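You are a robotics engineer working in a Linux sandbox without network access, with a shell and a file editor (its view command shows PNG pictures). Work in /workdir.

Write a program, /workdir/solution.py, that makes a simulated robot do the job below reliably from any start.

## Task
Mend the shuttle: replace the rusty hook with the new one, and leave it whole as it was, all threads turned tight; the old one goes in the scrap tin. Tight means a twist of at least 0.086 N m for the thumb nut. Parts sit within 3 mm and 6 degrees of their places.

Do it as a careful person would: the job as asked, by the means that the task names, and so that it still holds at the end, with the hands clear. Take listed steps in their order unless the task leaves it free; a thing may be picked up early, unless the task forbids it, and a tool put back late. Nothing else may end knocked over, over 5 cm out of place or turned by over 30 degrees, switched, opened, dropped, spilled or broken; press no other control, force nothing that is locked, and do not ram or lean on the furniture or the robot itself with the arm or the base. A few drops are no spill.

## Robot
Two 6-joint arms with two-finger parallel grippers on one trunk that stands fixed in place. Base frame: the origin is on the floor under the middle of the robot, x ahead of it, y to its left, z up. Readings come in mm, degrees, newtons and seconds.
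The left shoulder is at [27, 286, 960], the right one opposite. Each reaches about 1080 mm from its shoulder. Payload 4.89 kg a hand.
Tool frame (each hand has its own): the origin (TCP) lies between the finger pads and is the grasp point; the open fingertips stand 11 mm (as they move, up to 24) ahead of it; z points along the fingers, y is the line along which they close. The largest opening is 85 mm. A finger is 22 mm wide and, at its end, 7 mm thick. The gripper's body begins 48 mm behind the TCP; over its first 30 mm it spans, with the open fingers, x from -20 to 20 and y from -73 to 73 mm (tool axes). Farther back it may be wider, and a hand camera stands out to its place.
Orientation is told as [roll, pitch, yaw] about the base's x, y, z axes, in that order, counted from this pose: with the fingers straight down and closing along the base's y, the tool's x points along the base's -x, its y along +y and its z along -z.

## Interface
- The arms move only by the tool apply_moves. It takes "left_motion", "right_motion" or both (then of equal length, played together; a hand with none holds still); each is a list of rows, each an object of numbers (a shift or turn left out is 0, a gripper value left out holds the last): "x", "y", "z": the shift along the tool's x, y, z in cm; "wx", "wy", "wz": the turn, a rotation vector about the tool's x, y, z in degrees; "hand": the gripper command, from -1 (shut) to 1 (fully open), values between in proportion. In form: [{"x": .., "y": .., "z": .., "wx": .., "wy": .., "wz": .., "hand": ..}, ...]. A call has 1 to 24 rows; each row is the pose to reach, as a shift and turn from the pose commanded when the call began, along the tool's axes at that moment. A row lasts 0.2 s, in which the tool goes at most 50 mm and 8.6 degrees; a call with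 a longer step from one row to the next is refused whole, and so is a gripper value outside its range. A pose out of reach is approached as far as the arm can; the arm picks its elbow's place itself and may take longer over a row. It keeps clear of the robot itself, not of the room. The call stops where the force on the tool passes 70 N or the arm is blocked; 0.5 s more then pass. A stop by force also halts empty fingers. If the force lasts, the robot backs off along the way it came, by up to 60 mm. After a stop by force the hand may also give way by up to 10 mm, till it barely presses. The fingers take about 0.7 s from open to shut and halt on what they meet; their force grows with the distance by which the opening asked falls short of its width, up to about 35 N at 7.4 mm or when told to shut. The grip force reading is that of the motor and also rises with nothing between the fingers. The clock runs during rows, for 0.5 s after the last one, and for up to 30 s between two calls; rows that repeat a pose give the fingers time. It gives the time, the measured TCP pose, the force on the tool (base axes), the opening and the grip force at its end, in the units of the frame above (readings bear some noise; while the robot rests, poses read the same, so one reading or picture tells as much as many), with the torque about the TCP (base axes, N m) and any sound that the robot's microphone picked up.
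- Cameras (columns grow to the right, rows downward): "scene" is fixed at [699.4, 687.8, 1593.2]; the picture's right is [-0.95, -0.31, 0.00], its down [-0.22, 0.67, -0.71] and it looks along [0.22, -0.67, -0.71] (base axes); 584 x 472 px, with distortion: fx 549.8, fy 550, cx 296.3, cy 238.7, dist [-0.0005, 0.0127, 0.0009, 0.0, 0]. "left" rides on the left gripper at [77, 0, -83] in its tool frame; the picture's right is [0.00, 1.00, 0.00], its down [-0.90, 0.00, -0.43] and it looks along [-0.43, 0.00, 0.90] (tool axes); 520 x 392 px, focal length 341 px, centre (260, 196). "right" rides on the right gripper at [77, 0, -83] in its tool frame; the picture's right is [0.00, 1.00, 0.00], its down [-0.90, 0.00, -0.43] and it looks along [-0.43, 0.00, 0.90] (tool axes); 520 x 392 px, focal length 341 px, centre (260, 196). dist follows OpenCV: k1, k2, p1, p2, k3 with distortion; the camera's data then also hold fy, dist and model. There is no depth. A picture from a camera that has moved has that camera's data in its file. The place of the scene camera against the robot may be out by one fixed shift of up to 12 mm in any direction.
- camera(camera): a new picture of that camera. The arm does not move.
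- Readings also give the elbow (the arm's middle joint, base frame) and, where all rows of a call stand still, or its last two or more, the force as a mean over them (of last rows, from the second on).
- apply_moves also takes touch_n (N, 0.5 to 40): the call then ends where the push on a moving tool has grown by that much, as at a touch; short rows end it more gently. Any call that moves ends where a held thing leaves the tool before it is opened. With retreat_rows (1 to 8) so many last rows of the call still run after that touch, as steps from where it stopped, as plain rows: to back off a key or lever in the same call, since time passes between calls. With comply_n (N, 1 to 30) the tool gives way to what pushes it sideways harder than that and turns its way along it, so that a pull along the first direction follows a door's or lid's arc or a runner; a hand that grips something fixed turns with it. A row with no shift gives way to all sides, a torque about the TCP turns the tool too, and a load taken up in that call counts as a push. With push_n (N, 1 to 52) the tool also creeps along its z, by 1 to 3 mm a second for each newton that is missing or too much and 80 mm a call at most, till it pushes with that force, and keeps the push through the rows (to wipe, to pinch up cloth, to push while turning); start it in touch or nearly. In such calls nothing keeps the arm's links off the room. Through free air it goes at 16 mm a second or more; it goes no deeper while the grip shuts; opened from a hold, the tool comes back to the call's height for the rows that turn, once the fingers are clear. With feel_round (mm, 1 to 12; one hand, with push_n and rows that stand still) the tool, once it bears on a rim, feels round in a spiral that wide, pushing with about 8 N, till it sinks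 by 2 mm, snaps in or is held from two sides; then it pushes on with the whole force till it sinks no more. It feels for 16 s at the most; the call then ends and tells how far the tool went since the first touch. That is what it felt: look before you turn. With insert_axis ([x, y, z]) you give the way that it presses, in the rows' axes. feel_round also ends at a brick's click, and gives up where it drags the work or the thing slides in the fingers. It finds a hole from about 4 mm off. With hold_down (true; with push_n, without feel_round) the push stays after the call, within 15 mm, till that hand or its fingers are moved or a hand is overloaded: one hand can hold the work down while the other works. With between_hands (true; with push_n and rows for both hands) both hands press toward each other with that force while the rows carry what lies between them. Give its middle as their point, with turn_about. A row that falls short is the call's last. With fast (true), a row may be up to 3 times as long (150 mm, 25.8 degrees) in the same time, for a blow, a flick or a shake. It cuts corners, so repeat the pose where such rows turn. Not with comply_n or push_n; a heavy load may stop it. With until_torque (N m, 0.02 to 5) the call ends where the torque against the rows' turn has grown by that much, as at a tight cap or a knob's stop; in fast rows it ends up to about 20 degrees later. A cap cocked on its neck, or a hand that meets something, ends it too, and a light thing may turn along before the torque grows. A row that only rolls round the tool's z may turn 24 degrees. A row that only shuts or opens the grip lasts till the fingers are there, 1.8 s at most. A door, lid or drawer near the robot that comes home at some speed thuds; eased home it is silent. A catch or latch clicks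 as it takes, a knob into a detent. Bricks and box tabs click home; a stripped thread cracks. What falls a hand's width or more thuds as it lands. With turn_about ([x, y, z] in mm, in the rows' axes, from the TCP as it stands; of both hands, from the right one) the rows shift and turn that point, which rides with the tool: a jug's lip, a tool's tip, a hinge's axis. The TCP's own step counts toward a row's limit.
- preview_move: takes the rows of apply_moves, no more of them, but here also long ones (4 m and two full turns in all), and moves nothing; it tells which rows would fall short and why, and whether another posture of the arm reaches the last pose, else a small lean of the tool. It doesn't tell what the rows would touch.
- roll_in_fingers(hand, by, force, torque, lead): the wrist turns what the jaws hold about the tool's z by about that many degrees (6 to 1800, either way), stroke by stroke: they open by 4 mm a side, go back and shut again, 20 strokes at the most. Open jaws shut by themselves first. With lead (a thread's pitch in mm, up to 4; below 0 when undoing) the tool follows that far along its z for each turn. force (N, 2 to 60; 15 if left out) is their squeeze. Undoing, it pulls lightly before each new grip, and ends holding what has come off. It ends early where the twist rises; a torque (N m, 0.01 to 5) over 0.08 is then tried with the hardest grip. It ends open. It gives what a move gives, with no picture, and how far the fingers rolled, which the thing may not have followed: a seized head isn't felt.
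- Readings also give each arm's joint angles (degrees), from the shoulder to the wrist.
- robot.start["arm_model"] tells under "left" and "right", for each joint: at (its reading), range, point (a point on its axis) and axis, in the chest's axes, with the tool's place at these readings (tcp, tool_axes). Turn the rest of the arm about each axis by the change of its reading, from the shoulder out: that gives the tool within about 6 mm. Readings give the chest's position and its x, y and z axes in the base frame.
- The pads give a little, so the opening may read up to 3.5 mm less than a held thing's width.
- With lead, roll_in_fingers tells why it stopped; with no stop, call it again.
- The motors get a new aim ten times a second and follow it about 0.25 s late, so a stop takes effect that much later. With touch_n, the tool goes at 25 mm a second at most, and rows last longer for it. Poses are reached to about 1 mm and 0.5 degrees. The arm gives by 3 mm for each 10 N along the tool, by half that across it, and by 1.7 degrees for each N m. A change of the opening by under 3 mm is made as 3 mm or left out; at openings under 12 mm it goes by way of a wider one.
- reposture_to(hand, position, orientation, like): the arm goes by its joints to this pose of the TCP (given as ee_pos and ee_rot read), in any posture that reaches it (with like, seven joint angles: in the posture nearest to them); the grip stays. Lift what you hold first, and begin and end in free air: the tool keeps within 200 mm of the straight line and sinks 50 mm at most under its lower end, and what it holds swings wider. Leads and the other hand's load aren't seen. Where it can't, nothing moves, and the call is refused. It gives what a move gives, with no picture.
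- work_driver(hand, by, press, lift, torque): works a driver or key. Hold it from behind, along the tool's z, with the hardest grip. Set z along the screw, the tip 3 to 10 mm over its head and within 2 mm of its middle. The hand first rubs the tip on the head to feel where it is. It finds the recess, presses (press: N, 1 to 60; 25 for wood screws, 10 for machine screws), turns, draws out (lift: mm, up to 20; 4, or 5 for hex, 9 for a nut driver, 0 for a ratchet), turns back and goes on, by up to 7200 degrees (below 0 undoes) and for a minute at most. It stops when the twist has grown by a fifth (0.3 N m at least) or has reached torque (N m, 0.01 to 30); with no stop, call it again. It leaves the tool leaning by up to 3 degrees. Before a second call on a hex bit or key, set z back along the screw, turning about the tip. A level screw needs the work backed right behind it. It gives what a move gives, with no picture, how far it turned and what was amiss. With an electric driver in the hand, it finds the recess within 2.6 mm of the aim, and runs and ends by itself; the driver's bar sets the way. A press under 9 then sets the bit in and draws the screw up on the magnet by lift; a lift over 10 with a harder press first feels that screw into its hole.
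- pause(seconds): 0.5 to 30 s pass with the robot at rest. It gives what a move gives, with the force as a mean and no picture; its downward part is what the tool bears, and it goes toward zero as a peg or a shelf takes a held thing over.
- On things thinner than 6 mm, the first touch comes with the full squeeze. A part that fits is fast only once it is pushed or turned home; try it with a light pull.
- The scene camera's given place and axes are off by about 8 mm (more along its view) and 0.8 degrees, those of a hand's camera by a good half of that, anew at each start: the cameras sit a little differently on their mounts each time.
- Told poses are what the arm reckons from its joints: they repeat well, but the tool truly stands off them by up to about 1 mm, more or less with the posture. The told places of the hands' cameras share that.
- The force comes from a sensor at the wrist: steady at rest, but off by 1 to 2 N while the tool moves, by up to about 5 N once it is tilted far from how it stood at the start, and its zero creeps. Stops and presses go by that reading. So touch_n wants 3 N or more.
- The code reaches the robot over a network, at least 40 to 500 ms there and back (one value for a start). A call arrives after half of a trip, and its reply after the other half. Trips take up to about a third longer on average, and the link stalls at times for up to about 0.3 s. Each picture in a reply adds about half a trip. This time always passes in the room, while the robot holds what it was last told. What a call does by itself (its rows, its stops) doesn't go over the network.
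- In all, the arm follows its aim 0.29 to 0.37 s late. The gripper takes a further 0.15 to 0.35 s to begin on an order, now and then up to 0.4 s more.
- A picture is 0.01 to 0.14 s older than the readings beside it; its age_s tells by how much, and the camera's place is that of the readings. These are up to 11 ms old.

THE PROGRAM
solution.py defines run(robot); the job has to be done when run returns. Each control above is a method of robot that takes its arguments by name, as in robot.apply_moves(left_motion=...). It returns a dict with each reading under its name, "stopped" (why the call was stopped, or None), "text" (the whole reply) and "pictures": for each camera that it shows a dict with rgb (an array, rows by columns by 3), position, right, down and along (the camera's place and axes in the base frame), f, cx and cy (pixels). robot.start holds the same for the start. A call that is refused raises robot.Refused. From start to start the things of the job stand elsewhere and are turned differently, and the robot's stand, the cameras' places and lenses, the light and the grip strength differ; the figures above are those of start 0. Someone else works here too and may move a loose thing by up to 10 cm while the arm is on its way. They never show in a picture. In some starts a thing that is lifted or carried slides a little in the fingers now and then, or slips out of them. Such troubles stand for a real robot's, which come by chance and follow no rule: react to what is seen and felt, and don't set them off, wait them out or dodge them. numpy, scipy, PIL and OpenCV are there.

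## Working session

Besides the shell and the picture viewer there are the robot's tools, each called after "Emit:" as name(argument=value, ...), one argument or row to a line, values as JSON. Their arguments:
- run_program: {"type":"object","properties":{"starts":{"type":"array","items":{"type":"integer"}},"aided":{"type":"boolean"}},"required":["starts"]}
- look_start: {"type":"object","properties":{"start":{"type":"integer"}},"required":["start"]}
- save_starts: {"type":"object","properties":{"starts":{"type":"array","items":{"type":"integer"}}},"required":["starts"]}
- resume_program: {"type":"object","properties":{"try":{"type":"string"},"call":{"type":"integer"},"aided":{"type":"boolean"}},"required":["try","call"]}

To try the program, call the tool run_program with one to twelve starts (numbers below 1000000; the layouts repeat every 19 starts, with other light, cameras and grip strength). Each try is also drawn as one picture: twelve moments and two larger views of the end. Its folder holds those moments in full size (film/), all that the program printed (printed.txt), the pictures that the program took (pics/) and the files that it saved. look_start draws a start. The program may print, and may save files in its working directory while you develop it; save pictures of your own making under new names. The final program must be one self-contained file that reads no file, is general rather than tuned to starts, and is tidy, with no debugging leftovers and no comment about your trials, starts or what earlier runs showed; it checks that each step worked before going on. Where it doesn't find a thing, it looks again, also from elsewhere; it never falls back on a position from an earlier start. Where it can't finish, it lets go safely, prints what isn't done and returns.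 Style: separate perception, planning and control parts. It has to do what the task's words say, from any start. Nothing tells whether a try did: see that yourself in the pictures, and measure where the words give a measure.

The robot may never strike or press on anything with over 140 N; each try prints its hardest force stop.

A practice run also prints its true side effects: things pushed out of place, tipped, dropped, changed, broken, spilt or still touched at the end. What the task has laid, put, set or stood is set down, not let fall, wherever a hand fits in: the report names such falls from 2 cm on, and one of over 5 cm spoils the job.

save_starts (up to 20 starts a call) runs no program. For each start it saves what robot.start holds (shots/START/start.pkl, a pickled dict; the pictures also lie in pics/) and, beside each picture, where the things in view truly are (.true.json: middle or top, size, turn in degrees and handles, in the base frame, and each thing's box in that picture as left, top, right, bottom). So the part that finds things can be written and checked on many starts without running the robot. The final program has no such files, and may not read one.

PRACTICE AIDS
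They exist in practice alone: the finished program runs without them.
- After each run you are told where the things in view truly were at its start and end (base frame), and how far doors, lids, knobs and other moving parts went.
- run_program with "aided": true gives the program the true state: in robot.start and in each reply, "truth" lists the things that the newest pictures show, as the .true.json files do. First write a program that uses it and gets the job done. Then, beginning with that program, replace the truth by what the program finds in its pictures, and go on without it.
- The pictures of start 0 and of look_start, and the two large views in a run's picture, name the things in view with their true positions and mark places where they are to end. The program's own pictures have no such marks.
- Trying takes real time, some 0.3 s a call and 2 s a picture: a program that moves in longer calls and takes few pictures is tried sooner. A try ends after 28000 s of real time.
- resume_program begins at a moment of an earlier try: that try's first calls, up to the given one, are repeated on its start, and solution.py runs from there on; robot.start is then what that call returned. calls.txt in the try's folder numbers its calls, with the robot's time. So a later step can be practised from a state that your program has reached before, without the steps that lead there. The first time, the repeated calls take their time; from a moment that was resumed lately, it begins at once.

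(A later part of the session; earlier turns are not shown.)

```bash
cd /workdir && wc -l src/*.py && cat src/a_geometry.py src/b_shapes.py
```

```text
  251 src/a_geometry.py
  175 src/b_shapes.py
  222 src/c_perception.py
  253 src/d_bench.py
  331 src/e_planning.py
  532 src/f_control.py
 1764 total
"""Replace the rusty hook in a sewing machine's shuttle.

The shuttle is taken apart (cover, bobbin case, bobbin, two thumb nuts, race
ring), the old hook goes into the scrap tin, and the shuttle is rebuilt round
the new hook.  The file has five parts: geometry, the shapes of the things,
perception, planning and control.  Lengths are in mm, angles in degrees.
"""
import contextlib
import functools
import itertools
import re
from dataclasses import dataclass, replace

import cv2
import numpy as np
from scipy.spatial.transform import Rotation

# =============================================================================
# Geometry
# =============================================================================
UP = np.array([0.0, 0.0, 1.0])


def turn(x=0.0, y=0.0, z=0.0):
    """The rotation about the fixed x, y and z axes, in that order."""
    return Rotation.from_euler("xyz", [x, y, z], degrees=True).as_matrix()


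def wrap(angle, period=360.0):
    return (angle + period / 2) % period - period / 2


def unit(vectors):
    return vectors / (np.linalg.norm(vectors, axis=-1, keepdims=True) + 1e-12)


def grid(*axes):
    """All combinations of the values on the axes, one a row."""
    return np.stack(np.meshgrid(*axes, indexing="ij"), -1).reshape(-1, len(axes)).astype(float)


def span(half, step):
    """Evenly spaced values from -half to half that include 0."""
    count = int(round(half / step))
    return np.arange(-count, count + 1) * float(step)


class Pose:
    """A rigid placement.  Calling it carries points into the outer frame."""

    def __init__(self, p=(0, 0, 0), R=np.eye(3)):
        self.p = np.array(p, float)
        self.R = np.array(R, float)

    def __call__(self, points):
        return np.asarray(points, float) @ self.R.T + self.p

    def __mul__(self, other):
        return Pose(self(other.p), self.R @ other.R)

    def inverse(self):
        return Pose(-self.p @ self.R, self.R.T)

    def shifted(self, offset):
        return Pose(self.p + offset, self.R)

    def turned(self, yaw):
        return Pose(self.p, turn(z=yaw) @ self.R)

    @property
    def yaw(self):
        return np.degrees(np.arctan2(-self.R[0, 1], self.R[1, 1]))

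    @property
    def tilt(self):
        return np.degrees(np.arccos(np.clip(self.R[2, 2], -1, 1)))

    def gap(self, other):
        """The distance and the angle to another pose."""
        return np.linalg.norm(self.p - other.p), np.degrees(Rotation.from_matrix(self.R.T @ other.R).magnitude())


class Prism:
    """A convex outline (anticlockwise) drawn out from one height to another."""

    def __init__(self, outline, bottom, top, rounding=0.0):
        self.outline, self.top, self.rounding = np.array(outline, float), top, rounding
        along = unit(np.roll(self.outline, -1, 0) - self.outline)
        sides = np.c_[along[:, 1], -along[:, 0], np.zeros(len(along))]
        self.normals = np.vstack([sides, UP, -UP])
        self.offsets = np.r_[(sides[:, :2] * self.outline).sum(1), top, -bottom]
        self.corners = np.vstack([np.c_[self.outline, np.full(len(along), z)] for z in (bottom, top)])

    def hides(self, points, eye, skin):
        """Which points the prism, less a skin all round, hides from the eye."""
        depth = self.offsets - skin - 0.3 * self.rounding - points @ self.normals.T
        rate = (eye - points) @ self.normals.T
        reach = depth / np.where(np.abs(rate) < 1e-9, 1e-9, rate)
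        enter = np.where(rate <= -1e-9, reach, 0).max(1, initial=0)
        leave = np.where(rate > -1e-9, reach, 1).min(1, initial=1)
        return enter < leave

    def faces(self, step):
        """Points all over the top and the bottom."""
        points = self.surface(step)
        inside = (points @ self.normals.T - self.offsets).max(1) < 1e-6
        return np.vstack([points[inside], self.corners])

    def surface(self, step):
        """Points all over the prism, taken as its bounding box."""
        low, high = self.corners.min(0), self.corners.max(0)
        points = grid(*[np.linspace(a, b, int(np.ceil((b - a) / step)) + 1) for a, b in zip(low, high)])
        return points[((points == low) | (points == high)).any(1)]


def block(x, y, z, rounding=0.0):
    (x0, x1), (y0, y1) = sorted(x), sorted(y)
    return Prism([(x0, y0), (x1, y0), (x1, y1), (x0, y1)], *z, rounding)


def envelope(points):
    """The upright prism round some points."""
    outline = cv2.convexHull(np.round(points[:, :2] * 4).astype(np.int32))[:, 0] / 4
    return Prism(outline, points[:, 2].min(), points[:, 2].max())


def around(radius, count, z=0.0, y=0.0, phase=0.0):
    """Points on a level circle."""
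    angle = np.arange(count) * 2 * np.pi / count + phase
    return np.c_[radius * np.cos(angle), y + radius * np.sin(angle), np.full(count, z)]


class Shape:
    """What a thing looks like: its solids, its edges and its coloured spots."""

    def __init__(self, skin=0.3):
        self.solids, self.circles, self.rims, self.rods, self.spots = [], [], [], [], {}
        self.skin = skin

    def circle(self, radius, z, y=0.0):
        self.circles.append((radius, z, y))
        return self

    def line(self, start, end, radius=0.0):
        """A straight edge; with a radius, the two flanks of a round rod."""
        self.rods.append((np.array(start, float), np.array(end, float), radius))
        return self

    def loop(self, x, y, z, radius=0.0):
        """A level rectangle of straight edges."""
        corners = [(x[0], y[0], z), (x[1], y[0], z), (x[1], y[1], z), (x[0], y[1], z)]
        for start, end in zip(corners, corners[1:] + corners[:1]):
            self.line(start, end, radius)
        return self

    def solid(self, prism):
        self.solids.append(prism)
        return self

    def cylinder(self, radius, z, y=0.0, bevel=0.0):
        self.solid(Prism(around(radius, 24, y=y)[:, :2], *z))
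        self.circle(radius, z[0], y).circle(radius - bevel, z[1], y)
        if bevel:
            self.rims.append((radius, z[1] - bevel / 2, y))     # shows where the bevelled top faces away
        return self.line((0, y, z[0]), (0, y, z[1]), radius)

    def box(self, x, y, z, rounding=0.0):
        self.solid(block(x, y, z, rounding))
        x, y, z = [(a + rounding, b - rounding) for a, b in (x, y, z)]
        for corner in itertools.product(x, y):
            self.line((*corner, z[0]), (*corner, z[1]), rounding)
        return self.loop(x, y, z[0], rounding).loop(x, y, z[1], rounding)

    def paint(self, material, *points):
        """Spots on the surface, each with a second point 1 mm over it."""
        points = np.vstack(points)
        outside = np.array([(points @ solid.normals.T - solid.offsets).max(1) for solid in self.solids])
        solids = [self.solids[index] for index in np.abs(outside).argmin(0)]
        normals = [solid.normals[np.argmax(solid.normals @ p - solid.offsets)] for p, solid in zip(points, solids)]
        self.spots[material] = np.stack([points, points + normals], 1)
        return self

    @property
    def corners(self):
        return np.vstack([solid.corners for solid in self.solids])

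    def hides(self, points, eye):
        hidden = np.zeros(len(points), bool)
        for solid in self.solids:
            hidden |= solid.hides(points, eye, self.skin)
        return hidden

    def edges(self, eye, step):
        """Short pieces (two points each) along the edges that face the eye."""
        pieces = []
        for radius, z, y in self.circles + [rim for rim in self.rims if eye[2] < rim[1]]:
            count = max(10, int(2 * np.pi * radius / step))
            pieces.append(np.stack([around(radius, count, z, y), around(radius, count, z, y, 0.01)], 1))
        for start, end, radius in self.rods:
            count = max(2, int(np.linalg.norm(end - start) / step))
            points = start + (end - start) * np.linspace(0, 1, count + 2)[1:-1, None]
            way = unit(end - start)
            flank = radius * unit(np.cross(way, eye - start))
            for side in (flank, -flank) if radius else (flank,):
                pieces.append(np.stack([points + side, points + side + 0.1 * way], 1))
        pieces = np.concatenate(pieces)
        return pieces[~self.hides(pieces[:, 0], eye)]


class Group:
    """Several (shape, pose) pairs that are seen as one shape."""

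    def __init__(self, members):
        self.members, self.spots = members, {}
        for shape, pose in members:
            for material, points in shape.spots.items():
                self.spots[material] = np.vstack([self.spots.get(material, np.zeros((0, 2, 3))), pose(points)])

    def hides(self, points, eye):
        hidden = np.zeros(len(points), bool)
        for shape, pose in self.members:
            back = pose.inverse()
            hidden[~hidden] = shape.hides(back(points[~hidden]), back(eye))
        return hidden

    def edges(self, eye, step):
        pieces = np.concatenate([pose(shape.edges(pose.inverse()(eye), step)) for shape, pose in self.members])
        return pieces[~self.hides(pieces[:, 0], eye)]


class Terrain:
    """How high things stand over each place on a table."""

    def __init__(self, level, prisms):
        self.level, self.prisms = level, prisms

    def height(self, points, margin=0.0):
        """The top of whatever comes within the margin of each point, seen from above."""
        flat, height = points[:, :2], np.full(len(points), self.level)
        low, high = flat.min(0) - margin, flat.max(0) + margin
        for prism in self.prisms:
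            if (prism.outline.max(0) > low).all() and (prism.outline.min(0) < high).all():
                near = (flat @ prism.normals[:-2, :2].T - prism.offsets[:-2]).max(1) < margin
                height[near] = np.maximum(height[near], prism.top)
        return height

    def overlap(self, points, margin=0.0):
        """How far the points have to rise to be over everything."""
        return (self.height(points, margin) - points[:, 2]).max()


# =============================================================================
# The shapes of the things
# =============================================================================
@dataclass
class Face:
    """A way in which a part can lie, and how it is gripped then."""

    R: np.ndarray       # the part's turn from upright
    width: float        # between the flats by which it is gripped
    flats: list         # the yaws of the tool that meet them
    depth: float        # how far down from its top the fingertips go
    basin: float        # how far it may be tipped and yet settle this way


@dataclass
class Kind:
    """A sort of loose part.  Its frame lies in its middle, with z up its axis."""

    shape: Shape
    faces: list                 # the upright one first
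    symmetry: float = 0.0       # the turn after which it looks the same; 0 if round
    reversible: bool = False    # whether either end may be up
    drum: bool = False          # whether it can roll on its side

    def points(self):
        """Points on its top and bottom."""
        return np.vstack([solid.faces(4.0) for solid in self.shape.solids])

    @property
    def width(self):
        return self.faces[0].width

    @property
    def height(self):
        return 2 * self.under(UPRIGHT)

    def under(self, R):
        """How far it reaches below its middle when it is turned like that."""
        return -(self.shape.corners @ R[2]).min()

    def alike(self, pose):
        """The pose, and the same with the other end up if that comes to the same."""
        return [pose, pose * Pose(R=turn(y=180))] if self.reversible else [pose]


UPRIGHT, ON_SIDE, ON_FLANK, INVERTED = turn(), turn(x=90), turn(y=90), turn(x=180)


def drum_faces(width, height, flats, depth):
    """A short drum stands, or lies on its side, where it is taken across or by its ends."""
    return [Face(UPRIGHT, width, flats, depth, 30), Face(ON_SIDE, width, (90, 270), width - 2, 15),
            Face(ON_SIDE, height, (0, 180), width - 2, 0)]


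def hook_kind(material):
    shape = Shape().cylinder(20.0, (-7.5, -3.5)).cylinder(12.0, (-3.5, 7.5), bevel=0.6)
    shape.circle(2.9, 7.5).circle(2.9, -7.5)
    shape.paint(material, around(7.5, 12, 7.5), around(16, 12, -3.5), around(8, 8, -7.5), around(15, 12, -7.5))
    return Kind(shape, [Face(UPRIGHT, 22.8, range(18, 360, 36), 9.0, 30),
                        Face(INVERTED, 39.0, range(0, 360, 30), 12.0, 0)])


def ring_kind():
    shape = Shape().cylinder(25.0, (-4, 4)).box((-9, 9), (-47, 47), (-4, 4))
    shape.rods = [rod for rod in shape.rods if rod[0][1] != -rod[1][1] or not rod[0][1]]
    for z in (-4, 4):
        shape.circle(13.0, z).circle(2.9, z, -38).circle(2.9, z, 38)
        for x, side in itertools.product((-9, 9), (-1, 1)):
            shape.line((x, 24 * side, z), (x, 47 * side, z))
    ears = grid((-5.5, 5.5), (-43, -30, 30, 43), (-4, 4))
    shape.paint("black", around(19, 12, 4), around(19, 12, -4), ears)
    flats = grid((90, 270), (-33.75, -11.25, 11.25, 33.75)).sum(1)
    return Kind(shape, [Face(UPRIGHT, 49.0, flats, 7.0, 20)], 180, reversible=True)


def nut_kind():
    shape = Shape().cylinder(9.0, (-5.5, 6), bevel=0.95).circle(2.7, 6).circle(2.7, -6)
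    shape.paint("brass", around(6, 10, 6), around(6, 10, -6), around(9, 16))
    return Kind(shape, drum_faces(16.8, 12, np.arange(22.5, 360, 45), 10.5), reversible=True, drum=True)


def bobbin_kind():
    shape = Shape().cylinder(10.1, (-6, 6)).circle(2.85, 6).circle(2.85, -6)
    shape.paint("steel", around(6.5, 10, 6), around(6.5, 10, -6)).paint("red", around(10, 16))
    return Kind(shape, drum_faces(18.6, 12, np.arange(22.5, 360, 45), 10.5), reversible=True, drum=True)


def case_kind():
    shape = Shape().cylinder(12.5, (-7.5, 7.5), bevel=1.0).circle(11.0, -7.5).loop((-3, 3), (-9, 9), 7.8)
    shape.paint("steel", around(9.5, 12, 7.5), around(4, 4, 7.5), around(12.5, 16))
    faces = [*drum_faces(24.0, 15, range(15, 360, 30), 12.0), Face(INVERTED, 24.0, range(0, 360, 30), 13.0, 0)]
    return Kind(shape, faces, 180, drum=True)


def cover_kind():
    shape = Shape().box((-29, 29), (-52, 52), (-20, 20), 2.0).loop((-26, 26), (-49, 49), -20)
    for y in (-12, -6, 0, 6, 12):
        shape.line((-16, y, 20), (16, y, 20))
    shape.paint("blue", grid((-22, 22), span(44, 22), (-20, 20)), grid((-29, 29), span(40, 20), (0,)),
                grid(span(20, 20), (-52, 52), (0,)))
    faces = [Face(R, 58.0, (90, 270), 30.0, basin) for R, basin in ((UPRIGHT, 30), (ON_SIDE, 10), (INVERTED, 0))]
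    return Kind(shape, [*faces, Face(ON_FLANK, 40.0, (90, 270), 30.0, 0)], 180)


def tin_kind():
    shape = Shape().solid(block((-39, 39), (-51.5, 51.5), (-11, -7)))
    for side in (-1, 1):
        shape.solid(block((38.5 * side, 39.5 * side), (-52, 52), (-11, 11)))
        shape.solid(block((-39.5, 39.5), (51 * side, 52 * side), (-11, 11)))
        for x, y, z in ((41.8, 54.3, 10.5), (39.5, 52.0, -10.0)):
            shape.line((x * side, -46, z), (x * side, 46, z)).line((-34, y * side, z), (34, y * side, z))
    shape.paint("red", grid(span(30, 15), span(42, 14), (-7,)), grid((-37, 37), span(42, 14), (5,)))
    return Kind(shape, [Face(UPRIGHT, 85.0, (), 0.0, 0)], 180)


def machine_shape():
    """The sewing machine, which lies on its side.  Its frame lies on the table
    under the shuttle's pin, with y along the free arm and x toward the head."""
    shape = Shape(skin=0.5)
    shape.box((-72, -56), (-320, 60), (0, 110), 5).box((-33, 33), (-205, 56), (26, 90), 2)
    shape.box((88, 209), (-39, 51), (2, 110), 10).box((136, 203), (-205, -25), (13, 110), 10)
    shape.box((-56, 211), (-320, -202), (0, 115), 9)
    shape.solid(block((30, 200), (-340, -245), (0, 134))).solid(block((33, 88), (-8, 12), (45, 68)))
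    shape.paint("blue", grid((-64,), span(180, 20) - 130, (110,)), grid((-72,), span(180, 20) - 130, (60,)))
    return shape


def race_shape():
    """The fixed race with its pin and two studs, in the machine's frame."""
    shape = Shape().cylinder(23.5, (90, 99)).circle(20.5, 99).cylinder(2.5, (99, 120.0))
    shape.circles.remove((2.5, 99, 0.0))
    for side in (-1, 1):
        shape.solid(block((-9, 9), (20 * side, 46.5 * side), (90, 99))).cylinder(2.4, (99, 116.3), 38 * side)
        for z in (90, 99):
            shape.line((-9, 46.5 * side, z), (9, 46.5 * side, z))
            for x in (-9, 9):
                shape.line((x, 22 * side, z), (x, 46.5 * side, z))
    return shape


def fingertip(opening):
    """How far the fingertips stand ahead of the tool point."""
    return np.interp(opening, (0, 12, 25, 38, 50, 58, 70, 85), (23.7, 23.9, 23.6, 22.6, 20.9, 19.2, 16, 11))


def pad_shape(opening):
    """The edges of the finger pads that the hand's camera sees, in the tool frame."""
    shape, tip = Shape(), fingertip(opening)
    for side in (-1, 1):
        inner, rubber, outer = side * (opening / 2 + np.array([0, 1.58, 6.63]))
        root = tip - 37.1
        shape.line((10.96, inner, tip), (-10.96, inner, tip)).line((-10.96, inner, tip), (-10.96, inner, root))
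        shape.line((10.96, outer, tip - 3), (10.96, outer, root)).line((10.96, rubber, tip - 3), (10.96, rubber, root))
        shape.line((10.96, rubber, root), (10.96, outer, root))
    return shape


def finger_shape(opening):
    """The fingers with their links, in the tool frame."""
    shape, tip, half = Shape(skin=-0.5), fingertip(opening), opening / 2
    for side in (-1, 1):
        shape.solid(block((-11, 11), (side * half, side * (half + 7.5)), (tip - 38, tip)))
        shape.solid(block((-11, 11), (side * half, side * (half + 14)), (tip - 60, tip - 14)))
        shape.solid(block((-18, 18), (side * half, side * max(64, half + 31)), (-70, tip - 40)))
    return shape


HAND_BODY = (block((-20, 20), (-66, 66), (-85, -45)), block((-55, 97), (-28, 28), (-118, -78)),
             block((-45, 45), (-45, 45), (-200, -92)))
CAMERA_MOUNT = Pose((77, 0, -83), turn(y=-25.5) @ turn(z=90))
MACHINE, RACE = machine_shape(), race_shape()
TIN_FLOOR = 4.0
```

```bash
cd /workdir && cat src/c_perception.py
```

```text
# =============================================================================
# Perception
# =============================================================================
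# A colour is log(red/green), log(blue/green) and log(brightness), each less
# that of the table's wood.  A material is a range of each, with soft ends.
WOOD = np.array([0.24, -0.43, 4.85])
MATERIALS = {
    "wood": ((-0.06, 0.06), (-0.10, 0.12), (-0.70, 0.40)),
    "steel": ((-0.27, -0.06), (0.20, 0.47), (-0.70, 0.80)),
    "black": ((-0.32, -0.14), (0.32, 0.56), (-2.50, -0.55)),
    "brass": ((-0.10, 0.40), (-1.50, -0.28), (-1.20, 0.60)),
    "rust": ((0.15, 0.38), (0.00, 0.25), (-1.50, -0.30)),
    "red": ((0.48, 1.40), (0.15, 0.60), (-1.50, 0.10)),
    "blue": ((-0.55, -0.31), (0.44, 0.68), (-0.80, 0.60)),
    "paper": ((-0.27, -0.14), (0.26, 0.48), (0.00, 0.90)),
}
METALS = ("steel", "brass")     # these take the table's colour where they mirror it
SOFTNESS = np.array([0.04, 0.06, 0.2])


def sample(image, pixels):
    """The image at fractional pixels; 0 outside it."""
    flat = np.asarray(pixels, np.float32).reshape(-1, 2)
    padded = np.zeros((len(flat) // 1024 + 1, 1024, 2), np.float32)
    padded.reshape(-1, 2)[:len(flat)] = flat
    values = cv2.remap(image, padded, None, cv2.INTER_LINEAR).reshape((-1,) + image.shape[2:])
    return values[:len(flat)].reshape(pixels.shape[:-1] + image.shape[2:])


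class View:
    """One picture of a hand's camera, with the pose it was taken from."""

    def __init__(self, picture, tool, opening, mount):
        self.tool, self.camera, self.fingers = tool, tool * mount, finger_shape(opening)
        self.focal = picture["f"]
        self.centre = np.array([picture["cx"], picture["cy"]]) - 0.5
        smooth = cv2.GaussianBlur(np.asarray(picture["rgb"], np.float32), (0, 0), 0.7)
        self.size = np.array(smooth.shape[1::-1])
        self.dx, self.dy = cv2.Sobel(smooth, -1, 1, 0) / 8, cv2.Sobel(smooth, -1, 0, 1) / 8
        xx, yy, xy = (self.dx ** 2).sum(2), (self.dy ** 2).sum(2), (self.dx * self.dy).sum(2)
        self.grain = np.dstack([xx - yy, 2 * xy]) / (xx + yy + 20)[..., None]
        self.soft_grain = cv2.GaussianBlur(self.grain, (0, 0), 1.2)
        level = np.log(smooth + 6)
        colour = np.dstack([level[..., 0] - level[..., 1], level[..., 2] - level[..., 1], level.mean(2)])
        woody = colour[(np.abs(colour - WOOD) < (0.1, 0.15, 0.5)).all(2)]
        self.colour = colour - (np.median(woody, 0) if len(woody) > 5000 else WOOD)
        self.likeness = {}

    def like(self, material):
        """How much each pixel looks like the material, from 0 to 1."""
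        if material not in self.likeness:
            low, high = np.array(MATERIALS[material]).T
            beyond = (self.colour - np.clip(self.colour, low, high)) / SOFTNESS
            self.likeness[material] = np.exp(-0.5 * (beyond ** 2).sum(2)).astype(np.float32)
        return self.likeness[material]

    def project(self, points):
        seen = (points - self.camera.p) @ self.camera.R
        return self.centre + self.focal * seen[..., :2] / np.maximum(seen[..., 2:], 1.0)

    def on_level(self, pixels, z):
        """Where the rays through the pixels meet the height z."""
        rays = np.c_[(pixels - self.centre) / self.focal, np.ones(len(pixels))] @ self.camera.R.T
        return self.camera.p + rays * (z - self.camera.p[2]) / np.minimum(rays[:, 2:], -0.1)

    def mm_per_pixel(self, point):
        return max((point - self.camera.p) @ self.camera.R[:, 2], 50.0) / self.focal

    def shows(self, points, others):
        """Which points lie in the picture, behind neither fingers nor other things."""
        pixels = self.project(points)
        shown = ((pixels > 2) & (pixels < self.size - 3)).all(1)
        shown[shown] = ~Group([(self.fingers, self.tool), *others]).hides(points[shown], self.camera.p)
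        return shown

    def patches(self, materials, size, count=8):
        """The middle pixels of the most marked patches of these materials, size pixels wide."""
        like = np.maximum.reduce([self.like(material) for material in materials]).copy()
        for solid in self.fingers.solids:
            cv2.fillConvexPoly(like, cv2.convexHull(self.project(self.tool(solid.corners)).astype(np.int32)), 0)
        marked = cv2.GaussianBlur(like, (0, 0), 0.3 * size) - cv2.GaussianBlur(like, (0, 0), 0.9 * size)
        peaks = (marked >= cv2.dilate(marked, np.ones((int(size) + 1,) * 2))) & (marked > 0.04)
        return np.argwhere(peaks)[np.argsort(-marked[peaks])[:count], ::-1]

    def outline(self, shape, pose, others, spacing=4.0):
        """The shape's edge pieces that this picture should show, in the shape's frame,
        and the share of them that nothing else hides."""
        pieces = shape.edges(pose.inverse()(self.camera.p), spacing * self.mm_per_pixel(pose.p))
        shown = self.shows(pose(pieces[:, 0]), others)
        return pieces[shown], shown.mean() if len(shown) else 0.0

    def spots(self, shape, pose, others):
        """The shape's coloured spots that this picture should show, by material."""
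        eye, shown = pose.inverse()(self.camera.p), {}
        for material, spots in shape.spots.items():
            points, normals = spots[:, 0], spots[:, 1] - spots[:, 0]
            facing = (unit(eye - points) * normals).sum(1)
            mirrored = (2 * facing[:, None] * normals - unit(eye - points)) @ pose.R[2]
            plain = (facing > 0.3) & ((mirrored > 0.1) | (material not in METALS))
            shown[material] = points[plain & ~shape.hides(points, eye) & self.shows(pose(points), others)]
        return shown

    def trace(self, pieces):
        """The pixels of edge pieces and the directions across them."""
        ends = self.project(pieces)
        along = unit(ends[..., 1, :] - ends[..., 0, :])
        return ends[..., 0, :], np.stack([along[..., 1], -along[..., 0]], -1)

    def snap(self, pixels, across, reach):
        """The nearest true edges across the expected ones, and their strengths."""
        steps = span(reach, 0.25)
        probes = pixels[:, None] + across[:, None] * steps[:, None]
        slope = np.linalg.norm(sample(self.dx, probes) * across[:, None, :1]
                               + sample(self.dy, probes) * across[:, None, 1:], axis=-1)
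        peaks = np.zeros(slope.shape)
        peaks[:, 1:-1] = slope[:, 1:-1] * ((slope[:, 1:-1] >= slope[:, :-2]) & (slope[:, 1:-1] > slope[:, 2:]))
        best = np.argmax(np.sqrt(peaks) * np.exp(-(steps / reach) ** 2), 1)
        strength = peaks[np.arange(len(best)), best]
        weight = np.clip(slope - 0.6 * strength[:, None], 0, None) * (np.abs(steps - steps[best, None]) < 1.6)
        offset = (weight * steps).sum(1) / (weight.sum(1) + 1e-9)
        return pixels + across * offset[:, None], strength


@dataclass
class Sighting:
    """A pose and how well the pictures bear it out."""

    pose: Pose
    edges: float    # how well the expected edges show, from 0 to 1
    colour: float   # how well the colours fit, from 0 to 1
    shown: float    # the share of the edges that nothing hides
    length: int     # the number of edge pieces that were compared

    @property
    def score(self):
        return self.edges * (0.3 + 0.7 * self.colour) * min(1.0, self.shown / 0.5)

    @property
    def evidence(self):
        """Like the score, but in favour of the pose that explains more edges."""
        return (self.score - 0.2) * np.sqrt(self.length)


def agreement(views, shape, pose, others, shifts, soft=False):
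    """For the pose and each shift of it: how well edges and colours agree with
    the pictures.  Also how much of the shape they show: the share in the second
    best picture, if there are several, and the pieces in all."""
    edges, colours, shares = [], [np.zeros((len(shifts), 0))], []
    for view in views:
        pieces, share = view.outline(shape, pose, others, 4.0 if soft else 3.0)
        across = view.trace(pose(pieces))[1]
        doubled = np.c_[across[:, 0] ** 2 - across[:, 1] ** 2, 2 * across.prod(1)]
        grain = sample(view.soft_grain if soft else view.grain, view.project(pose(pieces[:, 0]) + shifts[:, None]))
        edges.append((grain * doubled).sum(2))
        shares.append(share)
        for material, points in view.spots(shape, pose, others).items():
            colours.append(sample(view.like(material), view.project(pose(points) + shifts[:, None])))
    edges, colours = np.hstack(edges), np.hstack(colours)
    colour = colours.mean(1) if colours.shape[1] else np.full(len(shifts), 0.7)
    return np.clip(edges.sum(1) / max(edges.shape[1], 1), 0, 1), colour, sorted(shares)[-2:][0], edges.shape[1]


def rate(views, shape, pose, others, shifts=np.zeros((1, 3)), soft=False):
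    """The best sighting among shifts of a pose."""
    edges, colour, shown, length = agreement(views, shape, pose, others, shifts, soft)
    best = np.argmax(edges * (0.3 + 0.7 * colour))
    return Sighting(pose.shifted(shifts[best]), edges[best], colour[best], shown, length)


def refine(sights, start, spread, axes=np.eye(3), reaches=(4.0, 2.5, 1.5, 1.5)):
    """Fit one pose to the edges in (view, shape, other things) sights.  The spread
    is how far it may stray from the start: three shifts and three turns along the axes."""
    def placed(change):
        return Pose(start.p + axes @ change[:3],
                    Rotation.from_rotvec(axes @ change[3:], degrees=True).as_matrix() @ start.R)

    change, firmness = np.zeros(6), 1 / np.array(spread, float) ** 2
    for reach in reaches:
        pose, matches = placed(change), []
        for view, shape, others in sights:
            pieces = view.outline(shape, pose, others, 3.0)[0]
            pixels, across = view.trace(pose(pieces))
            matches.append((view, pieces[:, 0], across, *view.snap(pixels, across, reach)))
        trust = np.concatenate([np.clip(match[4] / 10, 0, 1) for match in matches])

        def misses(change):
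            pose = placed(change)
            return np.concatenate([((view.project(pose(points)) - found) * across).sum(1)
                                   for view, points, across, found, _ in matches])

        for _ in range(3):
            miss = misses(change)
            slope = np.stack([(misses(change + step) - miss) * 1e3 for step in np.eye(6) * 1e-3], 1)
            weight = trust / (1 + (miss / (0.3 * reach)) ** 2)
            change -= np.linalg.solve(slope.T @ (slope * weight[:, None]) + np.diag(firmness),
                                      slope.T @ (weight * miss) + firmness * change)
    return placed(change)


def calibrate_mount(pictures):
    """Where a camera truly sits on its hand, from (picture, opening) pairs of its own fingers."""
    sights = []
    for picture, opening in pictures:
        view = View(picture, Pose(), opening, CAMERA_MOUNT)
        view.fingers = Shape()
        sights.append((view, pad_shape(opening), []))
    shifts = grid(span(12, 1), span(12, 0.5), span(12, 1.5))
    fit = sum(agreement([view], shape, Pose(), [], shifts, soft=True)[0] for view, shape, _ in sights)
    pads = refine(sights, Pose(shifts[np.argmax(fit)]), (4, 4, 4, 0.5, 0.5, 0.5), reaches=(4, 3, 2, 1.5, 1.5))
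    return pads.inverse() * CAMERA_MOUNT


def best_fit(view, shape, guesses, others, reach, spread):
    """Slide each guessed pose level within reach, and fit the best to the edges."""
    step = max(1.5 * view.mm_per_pixel(guesses[0].p), reach / 25)
    shifts = grid(span(reach, step), span(reach, step), (0,))
    rough = max((rate([view], shape, guess, others, shifts, soft=True) for guess in guesses), key=lambda s: s.score)
    if rough.score < 0.05:
        return rough
    return rate([view], shape, refine([(view, shape, others)], rough.pose, spread), others)
```

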